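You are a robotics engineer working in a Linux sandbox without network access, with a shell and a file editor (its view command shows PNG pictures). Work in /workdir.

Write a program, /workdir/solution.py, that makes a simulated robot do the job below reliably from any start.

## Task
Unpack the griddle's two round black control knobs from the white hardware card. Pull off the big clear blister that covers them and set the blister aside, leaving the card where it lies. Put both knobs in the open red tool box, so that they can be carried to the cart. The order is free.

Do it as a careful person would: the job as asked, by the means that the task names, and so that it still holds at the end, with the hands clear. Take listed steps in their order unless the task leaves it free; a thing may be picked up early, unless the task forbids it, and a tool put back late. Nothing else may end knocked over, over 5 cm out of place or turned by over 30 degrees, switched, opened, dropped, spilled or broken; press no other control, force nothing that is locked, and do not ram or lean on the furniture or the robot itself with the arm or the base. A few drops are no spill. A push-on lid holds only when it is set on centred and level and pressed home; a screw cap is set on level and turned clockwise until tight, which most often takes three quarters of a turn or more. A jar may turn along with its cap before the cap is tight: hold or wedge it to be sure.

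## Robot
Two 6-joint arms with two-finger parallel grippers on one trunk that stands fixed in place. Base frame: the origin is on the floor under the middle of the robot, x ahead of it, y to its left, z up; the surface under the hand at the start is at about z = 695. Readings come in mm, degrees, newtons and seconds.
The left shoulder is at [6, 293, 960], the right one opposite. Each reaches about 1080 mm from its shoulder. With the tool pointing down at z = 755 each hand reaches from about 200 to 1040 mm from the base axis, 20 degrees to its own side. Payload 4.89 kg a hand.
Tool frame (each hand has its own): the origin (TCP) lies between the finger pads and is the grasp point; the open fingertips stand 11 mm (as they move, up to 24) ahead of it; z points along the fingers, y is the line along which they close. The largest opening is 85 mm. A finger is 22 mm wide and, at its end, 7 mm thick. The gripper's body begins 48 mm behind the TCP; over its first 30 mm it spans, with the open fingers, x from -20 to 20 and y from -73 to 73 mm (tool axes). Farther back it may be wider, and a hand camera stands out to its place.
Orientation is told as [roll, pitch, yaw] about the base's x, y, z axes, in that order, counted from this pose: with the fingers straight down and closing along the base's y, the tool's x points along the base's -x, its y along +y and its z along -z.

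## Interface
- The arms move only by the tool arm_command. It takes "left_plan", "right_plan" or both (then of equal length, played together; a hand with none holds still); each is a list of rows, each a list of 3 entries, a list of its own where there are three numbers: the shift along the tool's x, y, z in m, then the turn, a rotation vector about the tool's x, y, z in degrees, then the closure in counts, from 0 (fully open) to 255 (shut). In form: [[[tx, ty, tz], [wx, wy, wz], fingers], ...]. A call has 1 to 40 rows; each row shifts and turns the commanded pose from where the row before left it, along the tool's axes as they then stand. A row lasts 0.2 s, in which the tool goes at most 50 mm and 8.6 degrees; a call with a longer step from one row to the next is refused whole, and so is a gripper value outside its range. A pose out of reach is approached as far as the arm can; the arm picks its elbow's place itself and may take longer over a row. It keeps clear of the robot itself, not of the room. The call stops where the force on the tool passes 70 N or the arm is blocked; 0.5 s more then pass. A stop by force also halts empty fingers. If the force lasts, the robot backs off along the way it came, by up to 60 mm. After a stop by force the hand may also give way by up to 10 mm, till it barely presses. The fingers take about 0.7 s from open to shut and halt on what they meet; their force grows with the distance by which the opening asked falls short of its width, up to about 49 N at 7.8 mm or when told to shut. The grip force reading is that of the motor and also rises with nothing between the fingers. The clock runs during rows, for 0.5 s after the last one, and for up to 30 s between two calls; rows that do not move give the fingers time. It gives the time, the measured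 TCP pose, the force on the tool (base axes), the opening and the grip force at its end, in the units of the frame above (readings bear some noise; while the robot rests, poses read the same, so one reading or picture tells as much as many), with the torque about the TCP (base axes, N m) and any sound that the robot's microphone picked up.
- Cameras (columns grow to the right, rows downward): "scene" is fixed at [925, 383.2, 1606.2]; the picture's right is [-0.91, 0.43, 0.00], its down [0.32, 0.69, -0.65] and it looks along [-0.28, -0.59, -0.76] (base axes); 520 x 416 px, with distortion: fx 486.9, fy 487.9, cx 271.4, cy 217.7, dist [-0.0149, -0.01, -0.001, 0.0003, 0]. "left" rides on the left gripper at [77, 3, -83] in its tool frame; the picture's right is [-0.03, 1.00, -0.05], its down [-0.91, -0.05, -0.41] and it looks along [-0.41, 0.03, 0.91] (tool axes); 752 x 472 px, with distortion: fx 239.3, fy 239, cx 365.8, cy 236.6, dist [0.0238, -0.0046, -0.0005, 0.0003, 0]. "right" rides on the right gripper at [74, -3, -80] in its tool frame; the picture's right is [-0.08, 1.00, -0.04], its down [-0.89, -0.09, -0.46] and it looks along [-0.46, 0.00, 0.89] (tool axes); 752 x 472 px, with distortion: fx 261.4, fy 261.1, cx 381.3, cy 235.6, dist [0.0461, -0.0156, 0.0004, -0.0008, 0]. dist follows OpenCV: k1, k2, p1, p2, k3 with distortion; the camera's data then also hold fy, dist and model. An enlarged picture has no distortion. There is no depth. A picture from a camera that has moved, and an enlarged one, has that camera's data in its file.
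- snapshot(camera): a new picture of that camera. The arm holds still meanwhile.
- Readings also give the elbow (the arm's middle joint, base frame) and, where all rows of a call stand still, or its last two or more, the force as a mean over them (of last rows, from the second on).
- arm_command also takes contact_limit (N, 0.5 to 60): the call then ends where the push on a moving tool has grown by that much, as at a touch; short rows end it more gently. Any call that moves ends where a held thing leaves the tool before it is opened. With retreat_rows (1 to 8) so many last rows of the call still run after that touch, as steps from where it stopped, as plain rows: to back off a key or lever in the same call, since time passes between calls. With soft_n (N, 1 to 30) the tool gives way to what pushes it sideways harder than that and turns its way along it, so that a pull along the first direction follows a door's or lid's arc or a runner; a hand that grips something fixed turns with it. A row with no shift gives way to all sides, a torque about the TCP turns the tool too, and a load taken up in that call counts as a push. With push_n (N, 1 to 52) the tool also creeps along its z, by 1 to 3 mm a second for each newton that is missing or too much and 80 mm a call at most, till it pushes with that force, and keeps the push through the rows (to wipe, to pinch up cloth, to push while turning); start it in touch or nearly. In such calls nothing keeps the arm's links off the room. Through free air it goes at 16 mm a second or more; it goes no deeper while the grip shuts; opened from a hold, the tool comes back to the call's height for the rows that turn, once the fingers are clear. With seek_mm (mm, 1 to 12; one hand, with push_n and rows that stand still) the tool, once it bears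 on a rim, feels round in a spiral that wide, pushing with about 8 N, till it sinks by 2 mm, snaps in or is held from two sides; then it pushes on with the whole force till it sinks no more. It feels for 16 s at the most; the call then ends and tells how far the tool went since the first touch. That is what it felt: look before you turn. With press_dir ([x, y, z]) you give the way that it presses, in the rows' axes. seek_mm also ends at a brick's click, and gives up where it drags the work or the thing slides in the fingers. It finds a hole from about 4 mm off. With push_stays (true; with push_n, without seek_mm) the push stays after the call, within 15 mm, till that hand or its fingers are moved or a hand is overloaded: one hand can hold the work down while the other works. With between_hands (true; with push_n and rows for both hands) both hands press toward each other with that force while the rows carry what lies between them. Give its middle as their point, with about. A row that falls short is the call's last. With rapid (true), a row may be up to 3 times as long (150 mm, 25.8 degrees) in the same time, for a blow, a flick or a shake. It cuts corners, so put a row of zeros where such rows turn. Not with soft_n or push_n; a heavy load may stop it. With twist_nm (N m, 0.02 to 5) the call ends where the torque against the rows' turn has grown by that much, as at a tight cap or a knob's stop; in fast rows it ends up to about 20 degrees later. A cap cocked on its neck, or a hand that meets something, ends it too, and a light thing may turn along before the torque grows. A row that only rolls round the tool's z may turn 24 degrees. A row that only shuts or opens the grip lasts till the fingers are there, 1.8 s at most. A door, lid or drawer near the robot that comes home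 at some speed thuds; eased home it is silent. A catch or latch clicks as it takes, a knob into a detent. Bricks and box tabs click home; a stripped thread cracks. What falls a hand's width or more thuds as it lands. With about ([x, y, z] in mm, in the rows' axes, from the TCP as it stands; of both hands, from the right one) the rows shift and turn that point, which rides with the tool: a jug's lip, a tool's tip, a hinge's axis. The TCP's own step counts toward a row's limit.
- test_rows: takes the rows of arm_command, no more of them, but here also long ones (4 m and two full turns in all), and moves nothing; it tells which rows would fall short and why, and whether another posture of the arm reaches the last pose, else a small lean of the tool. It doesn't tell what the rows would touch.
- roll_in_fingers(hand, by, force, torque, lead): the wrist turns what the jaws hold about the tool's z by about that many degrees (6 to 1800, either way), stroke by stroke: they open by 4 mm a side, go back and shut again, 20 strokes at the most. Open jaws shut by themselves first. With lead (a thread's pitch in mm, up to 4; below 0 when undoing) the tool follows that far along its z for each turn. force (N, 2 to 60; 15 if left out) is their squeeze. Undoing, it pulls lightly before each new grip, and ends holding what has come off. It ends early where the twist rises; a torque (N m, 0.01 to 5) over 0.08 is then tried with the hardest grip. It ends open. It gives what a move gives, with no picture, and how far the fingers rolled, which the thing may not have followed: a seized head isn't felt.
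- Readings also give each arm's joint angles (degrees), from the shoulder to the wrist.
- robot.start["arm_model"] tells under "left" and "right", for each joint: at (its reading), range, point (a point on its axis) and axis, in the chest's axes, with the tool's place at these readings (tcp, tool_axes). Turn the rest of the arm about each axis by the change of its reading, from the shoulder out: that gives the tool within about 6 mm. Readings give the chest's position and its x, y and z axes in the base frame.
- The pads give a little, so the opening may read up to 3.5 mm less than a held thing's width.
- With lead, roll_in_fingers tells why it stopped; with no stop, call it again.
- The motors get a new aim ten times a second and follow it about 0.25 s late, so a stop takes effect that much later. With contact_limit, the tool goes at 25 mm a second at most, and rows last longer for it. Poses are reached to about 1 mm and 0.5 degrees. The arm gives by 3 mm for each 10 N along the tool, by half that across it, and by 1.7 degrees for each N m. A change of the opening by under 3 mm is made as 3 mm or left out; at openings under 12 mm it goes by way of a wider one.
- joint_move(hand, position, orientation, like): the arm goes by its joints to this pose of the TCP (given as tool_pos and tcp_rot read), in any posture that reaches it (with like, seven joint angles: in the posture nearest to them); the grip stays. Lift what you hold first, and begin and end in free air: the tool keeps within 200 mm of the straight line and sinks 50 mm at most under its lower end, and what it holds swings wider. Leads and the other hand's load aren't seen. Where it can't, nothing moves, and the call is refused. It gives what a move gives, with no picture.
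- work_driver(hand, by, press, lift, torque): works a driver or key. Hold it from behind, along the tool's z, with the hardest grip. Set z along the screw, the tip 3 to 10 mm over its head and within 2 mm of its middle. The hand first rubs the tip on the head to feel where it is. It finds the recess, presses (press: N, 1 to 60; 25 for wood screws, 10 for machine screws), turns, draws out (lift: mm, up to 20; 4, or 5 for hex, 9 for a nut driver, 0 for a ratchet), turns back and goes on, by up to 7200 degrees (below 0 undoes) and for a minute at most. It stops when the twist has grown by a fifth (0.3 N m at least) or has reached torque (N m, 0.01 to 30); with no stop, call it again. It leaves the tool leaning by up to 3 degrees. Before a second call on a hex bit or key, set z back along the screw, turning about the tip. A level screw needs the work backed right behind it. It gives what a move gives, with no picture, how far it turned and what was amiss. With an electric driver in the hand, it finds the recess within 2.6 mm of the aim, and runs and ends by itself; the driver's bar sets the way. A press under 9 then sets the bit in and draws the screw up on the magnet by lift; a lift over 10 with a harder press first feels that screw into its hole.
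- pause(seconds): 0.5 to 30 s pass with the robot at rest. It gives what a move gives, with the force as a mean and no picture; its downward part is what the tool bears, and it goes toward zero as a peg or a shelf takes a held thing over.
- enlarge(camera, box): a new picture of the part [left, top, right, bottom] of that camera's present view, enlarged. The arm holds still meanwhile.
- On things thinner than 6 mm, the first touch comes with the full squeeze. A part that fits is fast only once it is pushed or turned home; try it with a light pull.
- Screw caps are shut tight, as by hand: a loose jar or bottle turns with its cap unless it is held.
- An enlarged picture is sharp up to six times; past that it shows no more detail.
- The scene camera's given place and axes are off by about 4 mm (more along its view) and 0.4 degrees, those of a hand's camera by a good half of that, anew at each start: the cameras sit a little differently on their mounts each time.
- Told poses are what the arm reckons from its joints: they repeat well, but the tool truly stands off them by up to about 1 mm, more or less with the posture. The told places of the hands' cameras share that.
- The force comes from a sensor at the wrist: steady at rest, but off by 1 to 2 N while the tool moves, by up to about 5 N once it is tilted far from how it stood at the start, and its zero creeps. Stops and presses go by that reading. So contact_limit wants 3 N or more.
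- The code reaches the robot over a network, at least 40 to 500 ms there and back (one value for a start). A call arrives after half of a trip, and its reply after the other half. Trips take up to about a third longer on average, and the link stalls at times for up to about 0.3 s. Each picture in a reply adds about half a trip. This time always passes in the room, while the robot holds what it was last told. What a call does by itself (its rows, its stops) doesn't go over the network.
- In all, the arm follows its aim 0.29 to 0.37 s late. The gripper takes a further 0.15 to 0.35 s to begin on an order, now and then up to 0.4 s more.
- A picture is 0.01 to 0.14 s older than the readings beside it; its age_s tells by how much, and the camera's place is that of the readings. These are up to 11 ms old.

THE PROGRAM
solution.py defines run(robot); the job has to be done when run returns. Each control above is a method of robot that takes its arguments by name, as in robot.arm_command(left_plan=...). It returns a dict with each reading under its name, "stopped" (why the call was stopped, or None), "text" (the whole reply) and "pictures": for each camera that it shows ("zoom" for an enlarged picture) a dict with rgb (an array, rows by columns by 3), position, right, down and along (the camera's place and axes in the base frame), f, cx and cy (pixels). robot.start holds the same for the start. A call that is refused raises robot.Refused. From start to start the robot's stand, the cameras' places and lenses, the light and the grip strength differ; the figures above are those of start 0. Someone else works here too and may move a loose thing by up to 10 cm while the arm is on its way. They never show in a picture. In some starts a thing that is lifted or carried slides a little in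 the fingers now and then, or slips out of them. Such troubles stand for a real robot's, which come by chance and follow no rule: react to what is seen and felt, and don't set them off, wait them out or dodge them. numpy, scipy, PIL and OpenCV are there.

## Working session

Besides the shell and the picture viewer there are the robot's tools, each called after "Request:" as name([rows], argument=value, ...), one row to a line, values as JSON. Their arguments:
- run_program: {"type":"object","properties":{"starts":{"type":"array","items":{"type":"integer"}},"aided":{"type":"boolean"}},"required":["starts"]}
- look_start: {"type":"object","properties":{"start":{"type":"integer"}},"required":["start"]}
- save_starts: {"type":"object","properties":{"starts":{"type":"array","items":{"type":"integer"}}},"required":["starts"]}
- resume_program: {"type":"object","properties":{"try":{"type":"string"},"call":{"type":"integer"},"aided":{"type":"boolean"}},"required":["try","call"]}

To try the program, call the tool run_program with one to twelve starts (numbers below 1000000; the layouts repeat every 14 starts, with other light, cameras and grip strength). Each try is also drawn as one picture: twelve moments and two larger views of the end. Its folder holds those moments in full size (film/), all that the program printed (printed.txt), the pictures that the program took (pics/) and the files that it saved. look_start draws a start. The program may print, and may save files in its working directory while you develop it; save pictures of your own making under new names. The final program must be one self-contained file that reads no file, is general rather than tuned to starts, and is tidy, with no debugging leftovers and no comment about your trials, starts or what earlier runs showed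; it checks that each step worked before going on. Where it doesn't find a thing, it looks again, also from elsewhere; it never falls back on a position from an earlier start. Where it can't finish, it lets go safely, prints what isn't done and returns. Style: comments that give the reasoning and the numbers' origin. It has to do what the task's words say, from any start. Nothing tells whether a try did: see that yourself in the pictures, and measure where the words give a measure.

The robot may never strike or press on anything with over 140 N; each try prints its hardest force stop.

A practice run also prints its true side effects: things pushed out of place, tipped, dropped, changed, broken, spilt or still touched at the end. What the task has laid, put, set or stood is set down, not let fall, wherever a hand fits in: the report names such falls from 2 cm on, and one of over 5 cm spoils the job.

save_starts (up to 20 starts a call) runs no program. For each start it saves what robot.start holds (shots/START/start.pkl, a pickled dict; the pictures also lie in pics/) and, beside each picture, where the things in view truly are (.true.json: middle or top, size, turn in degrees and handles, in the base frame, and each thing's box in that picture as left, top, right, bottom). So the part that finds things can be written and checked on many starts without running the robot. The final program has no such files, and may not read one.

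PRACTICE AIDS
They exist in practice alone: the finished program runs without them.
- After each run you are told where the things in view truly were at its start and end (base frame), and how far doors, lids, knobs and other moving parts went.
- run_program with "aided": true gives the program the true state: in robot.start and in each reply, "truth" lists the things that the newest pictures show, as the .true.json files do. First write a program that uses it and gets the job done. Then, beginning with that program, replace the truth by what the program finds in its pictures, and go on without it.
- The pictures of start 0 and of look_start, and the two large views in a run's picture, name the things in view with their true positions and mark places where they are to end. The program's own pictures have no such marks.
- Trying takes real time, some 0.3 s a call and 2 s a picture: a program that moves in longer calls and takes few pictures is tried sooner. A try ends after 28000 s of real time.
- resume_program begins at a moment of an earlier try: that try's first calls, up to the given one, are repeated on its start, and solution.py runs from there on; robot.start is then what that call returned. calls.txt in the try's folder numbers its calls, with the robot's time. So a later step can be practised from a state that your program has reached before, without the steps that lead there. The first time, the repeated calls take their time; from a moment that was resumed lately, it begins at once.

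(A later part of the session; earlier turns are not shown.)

```bash
cd /workdir && ls src && wc -l src/* && cat src/e_plan.py
```

```text
a_head.py
aided_head.py
aided_job.py
b_arm.py
c_vision.py
d_more.py
dbg.py
e_plan.py
f_job.py
x_drop.py
x_dropb.py
x_pull.py
   67 src/a_head.py
    9 src/aided_head.py
   95 src/aided_job.py
  361 src/b_arm.py
  307 src/c_vision.py
  155 src/d_more.py
   26 src/dbg.py
  224 src/e_plan.py
  486 src/f_job.py
   25 src/x_drop.py
   20 src/x_dropb.py
   14 src/x_pull.py
 1789 total
# --------------------------------------------------------------------------
# Planning. A plan's merit is counted in mm of room, up to as much as is of any
# use, less small charges for leaning, turning and long ways.
# --------------------------------------------------------------------------

def parked(arm, bench_z):
    """The pose of a hand that is drawn back to its own side, high over the bench."""
    return np.r_[(arm.base + 390 * heading(10 * arm.side))[:2], bench_z + 400], tool_frame(0)


def margin_along(arm, poses, box, other):
    """The least gap to the box and the other arm's spheres on the way through these poses."""
    rows = [pose for start, goal in zip(poses, poses[1:]) for pose in arm.way(start, goal, BRISK)]
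    places, frames = map(np.array, zip(*rows))
    if arm.posture(places, frames)[0].min() < 0:
        return -np.inf
    spheres = arm.spheres(places, frames, arm.width)
    return min(box.clearance(*spheres).min(), gap_between(spheres, other).min())


def plan_route(arm, start, goal, z, box, other):
    """The poses of a way up, across at about height z, and down to a goal, and its margin."""
    def raised(pose, height, forward, inward):
        place, frame = pose
        if place[2] > height - 1 and not (forward or inward):
            return pose
        place = np.array([place[0] + forward, place[1], max(place[2], height)])
        return arm.within_reach(place + inward * heading(yaw_of(arm.base - place)), frame), frame

    # At either end, a detour may have to take the wrist round that of the other arm.
    detours = product((0, 60, 120, -80), (0, 70, -70), (0, 150), (0, 70, -70), (0, 150))
    enough = min(15, *[margin_along(arm, [end, end], box, other) - 2 for end in (start, goal)])
    best = [goal], -np.inf
    for lower, *offsets in sorted(detours, key=lambda detour: np.abs(detour).sum()):
        poses = [start, raised(start, z - lower, *offsets[:2]), raised(goal, z - lower, *offsets[2:]), goal]
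        route = [pose for before, pose in zip(poses, poses[1:]) if pose is not before]
        margin = margin_along(arm, [start] + route, box, other)
        if margin > best[1] + 2:
            best = route, margin
        if margin > enough:
            break
    return best


@dataclass
class Pull:
    """How one hand pulls at the blister while the other keeps the card down."""
    puller: Arm
    holder: Arm
    grip_turn: float  # the puller's yaw, counted from the card's
    grip_pitch: float
    hold_turn: float  # where the holder leans, counted from the card's u

    def grip(self, card, height):
        return card.spot(BLISTER_MIDDLE, height), tool_frame(card.yaw + self.grip_turn, self.grip_pitch)

    def hold_opening(self, card):
        """Leaning along u, the fingers stand either side of the low empty blister; else shut, on top of it."""
        return 0.0 if self.hold_turn else HOLD_SPAN * card.length - 7

    def hold(self, card, height):
        """The pose that puts the fingertips' lower edges, 11 mm off their middle, at this height."""
        frame = tool_frame(card.yaw + 180 + self.hold_turn, -HOLD_LEAN - abs(self.hold_turn) / 5)
        return card.spot(HOLD_MIDDLE, height) - frame @ [11, 0, tip_ahead(self.hold_opening(card))], frame

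    def margin(self, card, box):
        """The least gap between the arms and to the box during the pull."""
        grips = [self.grip(card, height) for height in (BLISTER_GRIP, BLISTER_GRIP + BLISTER_LIFT, HOVER)]
        holds = [self.hold(card, height) for height in (0, 50)]
        # The puller must also reach the bench beyond the card, where the blister may have to go.
        away = yaw_of(card.at() - self.puller.base)
        beyond = card.at() + 180 * heading(away), tool_frame(away)
        if not (all(self.puller.reaches(*pose) for pose in grips + [beyond])
                and all(self.holder.reaches(*pose) for pose in holds)):
            return -np.inf
        pulling = [self.puller.spheres(*pose) for pose in grips]
        down, up = (self.holder.spheres(*pose, self.hold_opening(card)) for pose in holds)
        return min([gap_between(spheres, down) for spheres in pulling]
                   + [gap_between(spheres, up) for spheres in pulling[1:]]
                   + [box.clearance(*spheres) for spheres in (*pulling, down, up)])

    def holder_has_way(self, card, box):
        """It comes while the puller hovers, and leaves while that holds the blister up."""
        ends = self.hold(card, 50), parked(self.holder, card.z)
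        pulling = (self.puller.spheres(*self.grip(card, height)) for height in (BLISTER_GRIP + BLISTER_LIFT, HOVER))
        return all(plan_route(self.holder, *ends, card.z + OVERHEAD, box, spheres)[1] > 0 for spheres in pulling)


def plan_pull(pairs, card, box):
    """The most upright pull with room enough, for one of these (puller, holder) pairs."""
    pulls = [Pull(*pair, *angles) for pair in pairs
             for angles in product((90, -90), (0, -10, 10, -20, 20, -28, 28), (0, 30, -30, 55, -55))]
    margins = np.array([pull.margin(card, box) for pull in pulls])
    # The arm that stands nearer to the blister's end of the card had better pull, or the two would cross.
    crossed = [card.to_own(pull.puller.base)[0] > card.to_own(pull.holder.base)[0] + 200 for pull in pulls]
    leans = [abs(pull.grip_pitch) / 10 + abs(pull.hold_turn) / 5 for pull in pulls]
    merit = np.minimum(margins, 10) - leans - crossed
    for index in np.argsort(-merit, kind='stable')[:8]:
        if margins[index] > -3 and pulls[index].holder_has_way(card, box):
            return pulls[index]
    raise Trouble('the two hands cannot both get at the card')


def plan_aside(pull, card, box, room):
    """The pose that sets the blister on bare bench, with the most room round it and the hand."""
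    arm, (from_things, from_not_bare) = pull.puller, room
    middle, bearing = card.at(0, 0, BLISTER_GRIP), arm.bearing(card.at())
    places = level_grid(card, 300, 10, BLISTER_GRIP).reshape(-1, 3)
    places = places[from_not_bare(places) > 15]
    best = -15, None
    for yaw in card.yaw + np.arange(0, 360, 10) if len(places) else ():
        frame = tool_frame(yaw, pull.grip_pitch)
        turning = [pull.grip(card, BLISTER_GRIP + BLISTER_LIFT), (middle + BLISTER_LIFT * UP, frame)]
        if margin_along(arm, turning, box, pull.holder.spheres(*parked(pull.holder, card.z))) < 5:
            continue
        centres, radii = hand_spheres(places, frame)
        on_the_way = centres + (middle - places)[:, None] / 3
        hand = np.minimum(np.minimum(from_things(centres), from_things(on_the_way)) - radii,
                          box.clearance(centres, radii)[:, None]).min(1)
        foot = from_not_bare(places[:, None] + card.blister_outline(yaw)).min(1)
        turned = abs(wrap(yaw - bearing) - wrap(card.yaw + pull.grip_turn - bearing))
        merit = np.minimum(np.minimum(hand, 2 * foot - 10), 35) - norm(places - middle) / 30 - turned / 60
        merit[~(arm.reaches(places, frame) & arm.reaches(places + 90 * UP, frame))] = -np.inf
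        if merit.max() > best[0]:
            best = merit.max(), (places[merit.argmax()], frame)
    if best[1] is None:
        raise Trouble('there is no bare bench for the blister')
    DEBUG['aside'] = best[0]
    return best[1]


def knob_spheres(feet, diameter):
    return np.reshape(feet, (-1, 3)) + 18 * UP, np.full(len(feet), diameter / 2 + 3)


def plan_pick(arm, foot, pitch, others, card, box, failed_yaws):
    """The pose, at about this pitch, that takes a knob with the most room round the fingers; None if there is none."""
    diameter = KNOB_DIAMETER * card.length
    yaws, pitches = np.array(list(product(card.yaw + np.arange(0, 360, 10), (pitch, 0, 15, -15, 30, -30)))).T
    frames = np.array([tool_frame(*angles) for angles in zip(yaws, pitches)])
    place = foot + KNOB_GRIP * UP
    centres, radii = hand_spheres(place, frames, diameter + KNOB_PLAY)
    own = card.to_own(centres)
    gaps = [np.min([box.clearance(centres + rise * UP, radii) for rise in range(0, 150, 25)], 0) - 5,
            gap_between((centres, radii), knob_spheres(others, diameter)) + 5]
    for low, high in np.array(SMALL_BLISTERS) * card.length:
        gaps.append((norm(own - np.clip(own, low, high)) - radii).min(1) + 5)
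    turned = np.abs(wrap(yaws - arm.bearing(place)))
    merit = np.minimum(np.min(gaps, 0), 12) - np.abs(pitches - pitch) / 2 - turned / 100
    for yaw in failed_yaws:  # a knob that lies tilted wants to be taken across another way
        merit -= 15 * np.cos(np.radians(yaws - yaw)) ** 4
    merit[~(arm.reaches(place, frames) & arm.reaches(place + 80 * UP, frames)) | (gaps[0] < -8)] = -np.inf
    DEBUG['pick'] = np.round(np.array(gaps)[:, merit.argmax()])
    return (place, frames[merit.argmax()]) if merit.max() > -np.inf else None


@dataclass
class SetDown:
    """How a knob gets onto the box's floor: straight from a pose over the rim to one at the floor."""
    merit: float
    arm: Arm
    pitch: float
    entry: tuple
    floor: tuple


def plan_set_down(arm, box, diameter, near, taken, pitches, leave_room):
    """The arm's roomiest way into the box, clear of the taken places; None if it has none.

    The box can stand at the very end of the arm's reach. A tool that leans
    toward the arm's base gets farther, and it reaches farther at the floor than
    over the rim, so the entry may lie nearer and lean more than the end.
    With leave_room, a good place must remain for another knob.
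    """
    others = knob_spheres(taken, diameter)

    def margin(places, frames):
        gaps = np.full(len(places), -np.inf)
        frames = np.broadcast_to(frames, (len(places), 3, 3))
        reached = arm.reaches(places, frames)
        hand, radii = arm.spheres(places[reached], frames[reached], diameter + 10)
        hand, radii = hand[:, 15:], radii[15:]  # from the forearm's end on
        knob, knob_radius = knob_spheres(places[reached] - KNOB_GRIP * UP, diameter)
        spheres = np.concatenate([hand, knob[:, None]], 1), np.r_[radii, knob_radius.max(initial=0)]
        gaps[reached] = np.minimum(box.clearance(*spheres), gap_between(spheres, others) + 5)
        return gaps

    inset = diameter / 2 + 10
    grid = box.at(np.arange(inset - box.width / 2, box.width / 2 - inset, 10)[:, None],
                  np.arange(inset - box.length / 2, box.length / 2 - inset, 12), BOX_FLOOR + KNOB_GRIP).reshape(-1, 3)
    # First, for each place and pitch, the yaw with the most room near the floor.
    candidates = []
    for pitch in pitches:
        frames = np.array([tool_frame(box.yaw + yaw, pitch) for yaw in range(0, 360, 10)])
        gaps = np.array([np.minimum(margin(grid, frame), margin(grid - 50 * frame[:, 2], frame)) for frame in frames])
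        candidates += [(place, frames[column.argmax()], pitch, column.max())
                       for place, column in zip(grid, gaps.T) if column.max() > 0]
    if not candidates:
        return None
    places, frames, pitch, low_gaps = map(np.array, zip(*candidates))

    inward = heading(yaw_of(arm.base - box.at()))
    rise = box.height + 25 - BOX_FLOOR  # the knob's foot passes 25 mm over the rim
    entries = list(product((0, 25, 50), (0, 12, 24)))

    def on_entry(share, shift, lean):
        return places + share * (rise * UP + shift * inward), turn(share * lean * np.cross(UP, inward)) @ frames

    gaps = np.array([np.min([low_gaps] + [margin(*on_entry(share, *entry)) for share in (0.25, 0.5, 0.7, 1)], 0)
                     for entry in entries])
    merits = np.minimum(gaps, 25) - np.abs(pitch) / 6 - (np.array(entries) @ [0.02, 0.1])[:, None]
    merit = total = np.where(gaps > 0, merits, -np.inf).max(0)
    if leave_room:
        apart = norm(places[:, None] - places) > diameter + 30
        total = (merit + 2 * np.minimum(merit, np.where(apart, merit, -20).max(1, initial=-20))) / 3
    # Among equals, a place near the box's middle line and near the hand.
    best = (total - np.abs(box.to_own(places)[:, 0]) / 100 - norm(places - near) / 300).argmax()
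    if merit[best] == -np.inf:
        return None
    entry = [part[best] for part in on_entry(1, *entries[np.where(gaps > 0, merits, -np.inf)[:, best].argmax()])]
    DEBUG['down'] = gaps[:, best].max(), entries[merits[:, best].argmax()]
    return SetDown(total[best], arm, pitch[best], tuple(entry), (places[best], frames[best]))
```

```bash
cd /workdir && cat src/a_head.py src/b_arm.py && cat mock.py && cat final.py mk.sh
```

```text
"""Unpack the griddle's two control knobs from their card into the tool box.

1. Find the card and the box by their outlines, and measure them from close by.
2. One hand holds the card down while the other pulls the big blister straight
   up and sets it on bare bench.
3. Each knob is taken by its skirt and lowered into the box until the floor is felt.

Every step is checked by force, grip or picture. After a failed one the hand puts
back what it holds, looks again and goes on from what it finds.

Lengths are in mm, angles in degrees, forces in N, speeds in mm a second. A pose
is a pair: the TCP's place, and a matrix whose columns are the tool's axes.
"""
from contextlib import suppress
from dataclasses import astuple, dataclass, replace
from itertools import combinations, product

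import cv2
import numpy as np
from scipy import ndimage
from scipy.optimize import least_squares
from scipy.spatial.transform import Rotation

# The things' usual sizes only seed the searches; the true ones are measured in the pictures.
USUAL_CARD_LENGTH = 228.0
USUAL_BOX = (210.0, 410.0, 124.0)  # width, length and height of the body
LID_BEHIND = 55  # the open lid's middle plane, behind the hinge
BOX_FLOOR = 4  # its top, over the bench

# The card's layout, as it shows from above. It is counted in card lengths from
# the card's middle, so that it scales with the card.
CARD_WIDTH = 0.808
BLISTER_MIDDLE = (-0.306, 0.06)
BLISTER_WIDTH, BLISTER_LENGTH = 0.322, 0.63
KNOB_DIAMETER = 0.258
HOLD_MIDDLE = (0.10, 0.226)  # a low, empty blister near the big one ...
HOLD_SPAN = 0.228  # ... with a lane of bare card on either side, so far apart
SMALL_BLISTERS = (  # opposite corners of the blocks that they fill
    ((-0.06, -0.34, 0), (0.46, 0.32, 0.09)),
    ((0.24, -0.34, 0), (0.46, 0.32, 0.13)),
    ((-0.14, -0.34, 0), (0.10, -0.225, 0.05)))

# Heights over the card. The blister is about 46 mm high, a knob 40.
BLISTER_SHOULDER = 36  # where its wall bends over into the top
BLISTER_GRIP = 39  # of the TCP: the pads then reach half way down the wall
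BLISTER_LIFT = 60  # takes its foot 20 mm over the knobs
KNOB_GRIP = 30  # of the TCP: shut and leaning, the fingertips reach up to 28 mm below it
HOVER = 170  # the fingers clear the box's rim
OVERHEAD = 280  # they clear bottles and mills too, which are up to 240 mm tall

WIDE_OPEN = 85.3  # the opening at 0 counts; it falls evenly to nothing at 255
LIGHT_SQUEEZE = 4  # asked under the blister's width: about half the full force, for it is thin
KNOB_PLAY = 16  # the jaws open by so much more than a knob is wide
HOLD_LEAN = 33  # takes the holding wrist out of the pulling hand's way
HOLD_FORCE = (28, 55)  # least and most; the robot stops at 70 N
SPARE_STRETCH = 6  # the arm model's stated error

BRISK = 220  # a little under the 50 mm that a row may have
CARRY = 130
GUARDED = 25  # the most that the robot does with a contact limit
GENTLE = 10  # a stop acts 0.3 s late, so this overshoots by 3 mm

GRAIN = 12  # grey levels added before the logarithm, so that noise on black makes no edges
TRIES = 4
DEBUG = {}


# --------------------------------------------------------------------------
# Geometry
# --------------------------------------------------------------------------

UP = np.array([0.0, 0.0, 1.0])
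FINGERS_DOWN = np.diag([-1.0, 1.0, -1.0])  # the tool's axes at roll = pitch = yaw = 0
CORNER_SIGNS = ((-1, -1), (1, -1), (1, 1), (-1, 1))


class Trouble(Exception):
    """A step did not work; the text says which."""


def norm(v):
    return np.linalg.norm(v, axis=-1)


def wrap(angle):
    return (angle + 180.0) % 360.0 - 180.0


def heading(yaw):
    """The level unit vector at this yaw."""
    a = np.radians(yaw)
    return np.stack([np.cos(a), np.sin(a), np.zeros_like(a)], -1)


def yaw_of(v):
    return np.degrees(np.arctan2(v[..., 1], v[..., 0]))


def turn(rotvec):
    return Rotation.from_rotvec(np.asarray(rotvec, float), degrees=True).as_matrix()


def tool_frame(yaw, pitch=0.0):
    """Tool axes with a level closing line.

    The camera sits opposite to the heading; a positive pitch lays the wrist
    over toward the heading, a negative one toward the camera.
    """
    return turn(yaw * UP) @ FINGERS_DOWN @ turn([0.0, pitch, 0.0])


def yaw_and_lean(frame):
    """Split tool axes into a yaw and a level rotation vector that follows it."""
    axis = np.cross(-UP, frame[:, 2])
    lean = axis * np.degrees(np.arctan2(norm(axis), -frame[2, 2])) / max(norm(axis), 1e-9)
    return float(yaw_of(-(turn(-lean) @ frame)[:, 0])), lean


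@dataclass
class Placed:
    """A level frame on the bench: u runs along its yaw, v to the left of that."""
    x: float
    y: float
    z: float
    yaw: float

    def at(self, u=0.0, v=0.0, height=0.0):
        return self.to_base(np.stack(np.broadcast_arrays(u, v, height), -1))

    def axes(self):
        return np.array([heading(self.yaw), heading(self.yaw + 90), UP])

    def to_base(self, points):
        return np.asarray(points, float) @ self.axes() + [self.x, self.y, self.z]

    def to_own(self, points):
        return (np.asarray(points, float) - [self.x, self.y, self.z]) @ self.axes().T


@dataclass
class Card(Placed):
    """The card's top face; u points away from the knob blister."""
    length: float

    def spot(self, share, height=0.0):
        """The point at (u, v), given in card lengths."""
        return self.at(share[0] * self.length, share[1] * self.length, height)

    def corners(self):
        return np.array([self.spot((a * 0.5, b * CARD_WIDTH / 2)) for a, b in CORNER_SIGNS])

    def outline(self, _eye):
        """The corners' numbers for each edge that stands out against the bench."""
        return [(i, (i + 1) % 4) for i in range(4)]

    def hides(self, points, _eye):
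        return np.zeros(len(points), bool)

    def distance(self, points):
        """How far the points lie outside the card's edges; negative on the card."""
        return (np.abs(self.to_own(points)[..., :2]) - np.array([1, CARD_WIDTH]) * self.length / 2).max(-1)

    def blister_outline(self, yaw):
        """Points round the blister's foot, from its middle, when its length lies along this yaw."""
        x, y, _ = heading(np.arange(0, 360, 10.0)).T
        radius = self.length / 2 / (x ** 4 + y ** 4) ** 0.25  # a rounded oblong
        return np.c_[x * BLISTER_LENGTH * radius, y * BLISTER_WIDTH * radius] @ heading(np.array([yaw, yaw + 90]))


@dataclass
class Blister:
    """The blister lying loose: the middle of its foot, the yaw of its length, and a rotation vector after that."""
    foot: np.ndarray
    yaw: float
    tilt: np.ndarray


@dataclass
class Box(Placed):
    """The tool box's foot; u points from the latches to the hinge."""
    width: float
    length: float
    height: float

    def corners(self):
        """Four at the foot, then four at the rim."""
        return self.to_base([(a * self.width / 2, b * self.length / 2, height)
                             for height in (0, self.height) for a, b in CORNER_SIGNS])

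    def outline(self, eye):
        """The corners' numbers for each edge of the silhouette seen from there."""
        u, v, _ = self.to_own(eye)
        facing = [v < -self.length / 2, u > self.width / 2, v > self.length / 2, u < -self.width / 2]
        level = [(i, (i + 1) % 4) if facing[i] else (i + 4, (i + 1) % 4 + 4) for i in range(4)]
        return level + [(i, i + 4) for i in range(4) if facing[i] != facing[i - 1]]

    def hides(self, points, eye):
        """Whether the lid stands between the eye and these points of the outline."""
        own, eye = self.to_own(points), self.to_own(eye)
        share = (self.width / 2 + LID_BEHIND - own[:, :1]) / np.maximum(eye[0] - own[:, :1], 1e-6)
        _, v, height = (own + share * (eye - own)).T
        return (share[:, 0] < 1) & (np.abs(v) < self.length / 2 + 15) & (height < self.height + self.width + 15)

    def contains(self, points, inset):
        """Whether the points lie over the floor, at least so far from the walls."""
        return (np.abs(self.to_own(points)[..., :2]) < np.array([self.width, self.length]) / 2 - inset).all(-1)

    def clearance(self, centres, radii):
        """The least gap between these spheres and the walls, latches and lid."""
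        a, b, h = self.width / 2, self.length / 2, self.height
        slabs = [((-a, -b, 0), (-a, b, h)), ((-a, -b, 0), (a, -b, h)), ((-a, b, 0), (a, b, h)),
                 # The two open latches, 48 mm wide, stand 52 mm out of the front wall.
                 *[((-a - 52, v - 24, 0.6 * h), (-a, v + 24, h)) for v in (-0.56 * b, 0.56 * b)],
                 # The lid is as high as the box is wide, and leans back from the hinge.
                 ((a, -b, 0), (a + 100, b, h + 2 * a))]
        own = self.to_own(centres)
        return np.min([(norm(own - np.clip(own, low, high)) - radii).min(-1) for low, high in slabs], 0)


# --------------------------------------------------------------------------
# The arms
# --------------------------------------------------------------------------

def tip_ahead(opening):
    """How far the fingertips stand ahead of the TCP: 11 mm open, 24 shut, on an arc."""
    return float(np.interp(opening, [30, 50, 70, 78, 85], [24, 22.5, 19, 15, 11]))


def hand_spheres(place, frame, opening=WIDE_OPEN):
    """Centres and radii of spheres that cover a hand's outline, for one pose or for many."""
    finger, tip = opening / 2 + 5, tip_ahead(opening)
    jaw = [(finger, tip - 9, 13), (finger + 2, tip - 27, 15),  # pad
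           (finger + 14, tip - 54, 20), (55, -75, 20)]  # knuckles
    spheres = np.array(
        [(0, side * y, z, r) for y, z, r in jaw for side in (-1, 1)]
        + [(0, 0, z, 40) for z in (-110, -135, -160, -190, -220, -250)]  # palm and wrist
        + [(-37, 0, -90, 24), (-37, 0, -110, 24), (81, 0, -98, 24)], float)  # housing and camera
    return np.asarray(place)[..., None, :] + spheres[:, :3] @ np.swapaxes(frame, -1, -2), spheres[:, 3]


def gap_between(first, second):
    """The least gap between two sets of spheres; the first may be given for many poses."""
    (centres_a, radii_a), (centres_b, radii_b) = first, second
    gaps = norm(centres_a[..., None, :] - centres_b) - radii_a[:, None] - radii_b
    return gaps.min((-1, -2), initial=np.inf)


class Link:
    """The way to the robot; keeps the newest readings."""

    def __init__(self, robot):
        self.robot = robot
        self.readings = dict(robot.start)

    def call(self, control, **arguments):
        try:
            reply = getattr(self.robot, control)(**arguments)
        except self.robot.Refused as refusal:
            raise Trouble(f'{control} was refused ({refusal})') from refusal
        self.readings.update(reply)
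        return reply


class Arm:
    """One arm: what it can reach, and moves given in the base frame."""

    def __init__(self, link, name):
        self.link, self.name = link, name
        self.side = 1.0 if name == 'left' else -1.0
        start = link.readings
        model = start['arm_model'][name]
        points, axes = np.array(model['point']), np.array(model['axis'])

        def span(i, j):
            return norm(np.cross(points[j] - points[i], axes[1]))

        self.base = np.array(start['chest position']) + points[0] @ np.array(start['chest axes'])
        self.upper_arm, self.forearm = span(1, 3), span(3, 4)
        self.wrist_offset = abs((points[6] - points[0]) @ axes[1])
        self.wrist_link = abs((points[6] - points[5]) @ axes[5])
        self.hand_length = abs((model['tcp'] - points[5]) @ axes[6])
        self.aim = self.place, self.frame  # the commanded pose, from which the next row counts
        self.opening = WIDE_OPEN

    def reading(self, what):
        return np.array(self.link.readings[f'{self.name}_{what}'], float)

    @property
    def place(self):
        return self.reading('tool_pos')

    @property
    def frame(self):
        return Rotation.from_euler('xyz', self.reading('tcp_rot'), degrees=True).as_matrix() @ FINGERS_DOWN

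    @property
    def width(self):
        return float(self.reading('grip_width'))

    @property
    def force(self):
        return self.reading('wrist_force')

    def bearing(self, wrist):
        """The yaw of the arm's upright plane; with the tool at this yaw, the last joint is in mid-range."""
        distance = np.maximum(norm((wrist - self.base)[..., :2]), self.wrist_offset)
        return yaw_of(wrist - self.base) + self.side * np.degrees(np.arcsin(self.wrist_offset / distance))

    def posture(self, place, frame):
        """Solve the elbow-up posture for one pose or many.

        Returns the length by which the arm could still stretch (far below 0
        where a joint's range forbids the pose) and the corners of the arm's
        middle line. Shoulder, elbow and first wrist joint have parallel axes,
        so they make a triangle in an upright plane.
        """
        along = frame[..., 2]
        wrist = place - self.hand_length * along
        across = heading(self.bearing(wrist) + 90)
        swivel = np.cross(along, across)
        swivel = swivel / norm(swivel)[..., None]
        inward = -self.side * self.wrist_offset * across
        knee = wrist - self.wrist_link * swivel
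        shoulder = self.base + inward
        stretch = norm(knee - shoulder)
        line = (knee - shoulder) / stretch[..., None]
        foot = np.minimum((stretch ** 2 + self.upper_arm ** 2 - self.forearm ** 2) / (2 * stretch), self.upper_arm)
        rise = np.sqrt(self.upper_arm ** 2 - foot ** 2)
        elbow = shoulder + foot[..., None] * line + rise[..., None] * np.cross(line, across)
        roll = np.degrees(np.arctan2((swivel * frame[..., 1]).sum(-1), -(swivel * frame[..., 0]).sum(-1)))
        # The last joint ends at 175 degrees; nearer than 230 mm the hand meets the shoulder.
        allowed = (np.abs(roll) < 160) & (norm((wrist - self.base)[..., :2]) > 230)
        spare = np.where(allowed, self.upper_arm + self.forearm - stretch, -1000.0)
        return spare, [shoulder, elbow, elbow - inward, knee - inward, knee, wrist]

    def reaches(self, place, frame):
        return self.posture(place, frame)[0] > SPARE_STRETCH

    def within_reach(self, place, frame):
        """This place, or the nearest one toward the arm's base that the tool reaches."""
        places = place - np.arange(0, 600, 10)[:, None] * heading(yaw_of(place - self.base))
        return places[(self.posture(places, frame)[0] > 2 * SPARE_STRETCH).argmax()]

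    def spheres(self, place, frame, opening=WIDE_OPEN):
        """Spheres that cover the arm and its hand. The robot keeps two links' middles 120 mm apart."""
        corners = self.posture(place, frame)[1]
        links = [a + t * (b - a) for a, b, count in zip(corners, corners[1:], (8, 2, 7, 3, 2))
                 for t in np.arange(count) / count]
        hand, radii = hand_spheres(place, frame, opening)
        return np.concatenate([np.stack(links, -2), hand], -2), np.r_[[60.0] * len(links), radii]

    def way(self, start, goal, speed):
        """Poses, one for each row, on the straight way from one pose to another."""
        ends = []
        for p, f in (start, goal):
            yaw, lean = yaw_and_lean(f)
            # Counting the yaw from the arm's bearing never crosses the wrist's stop.
            bearing = self.bearing(p - self.hand_length * f[:, 2])
            ends.append(np.r_[p, lean, bearing + wrap(yaw - bearing)])
        change = ends[1] - ends[0]
        # A row lasts 0.2 s and may turn by 8.6 degrees.
        count = int(np.ceil(max(norm(change[:3]) / (0.2 * speed), (norm(change[3:6]) + abs(change[6])) / 8, 1)))
        steps = np.ones(count) if speed <= GUARDED else np.r_[0.15, 0.5, np.ones(count), 0.5, 0.15]
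        states = [ends[0] + share * change for share in np.cumsum(steps) / steps.sum()]
        return [(s[:3], turn(s[3:6]) @ tool_frame(s[6])) for s in states]

    def play(self, rows, **options):
        """Send rows of shifts and turns. Returns why the robot stopped short, or None."""
        closure = int(np.clip(round(255 * (1 - self.opening / WIDE_OPEN)), 0, 255))
        plan = [[[float(x) / 1000 for x in shift], [float(x) for x in spin], closure] for shift, spin in rows]
        stopped = self.link.call('arm_command', **{f'{self.name}_plan': plan}, **options)['stopped']
        if stopped:
            self.aim = self.place, self.frame
        return stopped

    def try_move(self, place, frame=None, speed=BRISK, **options):
        """Go straight to a pose. Returns why the robot stopped short, or None."""
        # A stop of the other arm resets this one's commanded pose too; free of load, it is never 5 mm off.
        dbg('ERR', norm(self.place - self.aim[0])) if norm(self.place - self.aim[0]) > 3 and norm(self.force) < 6 else 0
        if norm(self.place - self.aim[0]) > 5 and norm(self.force) < 6:
            self.aim = self.place, self.frame
        frame = self.aim[1] if frame is None else frame
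        poses = [self.aim] + self.way(self.aim, (np.asarray(place, float), frame), speed)
        rows = [(f0.T @ (p1 - p0), Rotation.from_matrix(f0.T @ f1).as_rotvec(degrees=True))
                for (p0, f0), (p1, f1) in zip(poses, poses[1:])]
        self.aim, stopped = poses[-1], None
        while rows and not stopped:
            stopped, rows = self.play(rows[:40], **options), rows[40:]
        # The arm gives by 12 mm under 40 N, which no move of this job should meet.
        if norm(self.place - self.aim[0]) > 12:
            self.aim, stopped = (self.place, self.frame), 'it fell short of its aim'
        return stopped

    def move(self, place, frame=None, speed=BRISK):
        stopped = self.try_move(place, frame, speed)
        if stopped:
            raise Trouble(f'the {self.name} arm stopped on its way ({stopped})')

    def rise_to(self, z, speed=BRISK):
        if self.aim[0][2] < z - 1:
            self.move(np.r_[self.aim[0][:2], z], speed=speed)

    def feel_down_to(self, z, speed, force=4.0):
        """Lower the tool to this height. Returns why it stopped sooner, or None."""
        return self.try_move(np.r_[self.aim[0][:2], z], speed=speed, contact_limit=force)

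    def press_down(self, force):
        """Raise the push on what the hand touches to this force. Leaning, it gives by 0.5 mm a newton."""
        (place, frame), shift = self.aim, -0.5 * (force - self.force[2]) * UP
        if shift[2] < -1:
            self.aim = place + shift, frame
            if self.play([(frame.T @ shift / 4, np.zeros(3))] * 4) or self.force[2] < force / 2:
                raise Trouble(f'the {self.name} hand could not press the card down')

    def set_opening(self, opening):
        self.opening = float(np.clip(opening, 0, WIDE_OPEN))
        self.play([(np.zeros(3), np.zeros(3))])

    @property
    def squeeze(self):
        return float(self.reading('grip_force'))

    def holds_something(self):
        """Give the fingers a moment to settle. Empty, they then read under 2 N unless they meet."""
        self.set_opening(self.opening)
        return self.squeeze > 3 and self.width > 10


from dv import *
from t9 import rbox
import os,collections,traceback
LOG=[]
def dbg(*a): LOG.append(a)
exec(open('src/f_job.py').read())
class Rb:
    class Refused(Exception): pass
    def __init__(s,st):
        s.start=dict(st,pictures={});s.P={}
        for h in('left','right'): s.P[h]=[np.array(st[h+'_tool_pos'],float),Rotation.from_euler('xyz',st[h+'_tcp_rot'],degrees=True).as_matrix()@FINGERS_DOWN]
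        s.t=0
    def arm_command(s,contact_limit=None,**kw):
        (k,plan),=kw.items();h=k[:-5];P=s.P[h];J=s.job;arm=J.arms[h=='right'];stop=None
        for sh,w,c in plan:
            assert norm(sh)<=.05 and norm(w)<=8.6,(sh,w)
            d=P[1]@np.array(sh)*1000;P[0]=P[0]+d;P[1]=P[1]@turn(w);s.t+=.2
            sp=arm.posture(*P)[0]
            o=J.other(arm);me=arm.spheres(*P,arm.width);ot=o.spheres(*s.P[o.name],o.width)
            for n,v in(('spare',sp),('box',J.box.clearance(*me)),('gap',gap_between(me,ot))):
                if v<min(s.m.get(n,99),5): s.m['@'+n]='/'.join(f.name for f in traceback.extract_stack()[3:-3] if f.name not in('move','try_move'))+str(int(np.argmin([J.box.clearance(me[0][i:i+1],me[1][i:i+1]) for i in range(len(me[1]))])) if n=='box' else '')
                s.m[n]=min(s.m.get(n,99),round(float(v)))
            if contact_limit and d[2]<0:
                lev=J.card.z+(24 if arm is not J.worker else -99 if not J.load else 34 if J.blister_aside else 39)
                if P[0][2]<lev: stop='touch';break
        w=85.3*(1-c/255)
        if arm is J.worker:
            if c==255: w=55
            elif not J.blister_aside and c>0: w=max(w,.322*J.card.length)
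        s.t+=.8
        return {h+'_tool_pos':P[0],h+'_tcp_rot':Rotation.from_matrix(P[1]@FINGERS_DOWN).as_euler('xyz',degrees=True),h+'_grip_width':w,h+'_grip_force':30*(w>85.3*(1-c/255)+1),'stopped':stop,'text':''}
DEBUG['aside']=0
Arm.press_down=lambda s,f:0
import dv;dv.dbg=dbg
class MJ(Job):
    def look(s,c): return None
    def check_card(s,*a): pass
    def box_has_moved(s,*a): return False
    blister_aside=False
    def pack_knobs(s): s.blister_aside=True;Job.pack_knobs(s)
    def find_card_and_box(s): pass
    def loose_knobs(s,*a): return [s.card.spot((-.306,v)) for v in(.21,-.09)][::s.order][s.set_down_count:]
def fit_outline(v,t,*a,**k): return t,1
def find_again(v,t): return t
def search_box(*a): return None
def search_knobs(*a,**k): DEBUG['knob']=0;return []
def search_blister(*a,**k): return Placed(*CUR.aside[0],0)
def map_room(v,card,box):
    def f(m):
        def g(p):
            o=CARD0.to_own(p);c=(np.abs(card.to_own(p)[...,:2])-np.array([1,CARD_WIDTH])*card.length/2).max(-1)
            b=(np.abs(box.to_own(p)[...,:2])-np.array([box.width,box.length])/2).max(-1)
            d=np.minimum(np.minimum(175-o[...,0],o[...,1]+350),np.minimum(np.minimum(o[...,0]+200,130-o[...,1]),b))-6
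            return np.maximum(np.minimum(d,c-6) if m else d,0)
        return g
    return f(0),f(1)
if __name__=='__main__':
  A,B,amp=int(sys.argv[1]),int(sys.argv[2]),float(sys.argv[3]);C=collections.Counter()
  for n in (range(A,B) if 'ONLY' not in os.environ else eval(os.environ['ONLY'])):
    s=n%14;r=np.random.default_rng(n);st=start(s);T=truth(s);b=rbox(T);c=tcard(T);LOG.clear()
    F=Placed(*(c.at()+amp*r.uniform(-1,1,3)*[30,40,0]),c.yaw+amp*r.uniform(-8,8));F.z=r.uniform(690,810) if amp else c.z
    b.x,b.y,b.z=F.to_base(c.to_own(b.at())+amp*r.uniform(-15,15,3)*[1,1,0]);b.yaw+=F.yaw-c.yaw;c=Card(*astuple(F),c.length);CARD0=replace(c)
    if len(sys.argv)>4:
        th=c if sys.argv[4]=='card' else b;x,y=th.x,th.y
        while 1:
            th.x,th.y=np.array([x,y])+r.uniform(30,100)*heading(r.uniform(0,360))[:2]
            if not any(b.contains(p,-25) for p in c.corners()) and (np.abs(c.to_own(b.corners())[:,:2])-[c.length/2,c.length*.4]).max(1).min()>25 and CARD0.to_own(c.at())[0]<60: break
    R=Rb(st);R.m={};J=CUR=MJ(R);R.job=J;J.card,J.box=c,b;J.order=r.choice([1,-1]);t=time.time()
    def bo(): raise
    J.back_off=bo
    try: J.do();res='ok'
    except Trouble as e: res=str(e)
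    C[res]+=1
    pl=[a[1:] for a in LOG if a[0]=='PULL']
    if res!='ok' or not amp or R.m['spare']<1 or R.m['box']<5 or R.m['gap']<3 or pl[0][3]:
        print(n,s,res,R.m,pl,[(a[1][0],int(a[2]),a[4]) for a in LOG if a[0]=='DOWN'],round(R.t),round(time.time()-t,1),flush=True)
  print(C)
import re
s=''.join(open(f'src/{n}.py').read().strip('\n')+'\n\n\n' for n in('a_head','b_arm','c_vision','d_more','e_plan','f_job')).rstrip('\n')+'\n'
s=''.join(l for l in s.splitlines(True) if not re.match(r'\s*(dbg\(|DEBUG\b)',l))
assert 'dbg' not in s and 'DEBUG' not in s and 'TRUTH' not in s
open('solution.py','w').write(s)
cd /workdir; cat src/a_head.py src/b_arm.py src/c_vision.py src/d_more.py src/e_plan.py src/dbg.py src/f_job.py $@ > solution.py; python -m py_compile solution.py
```

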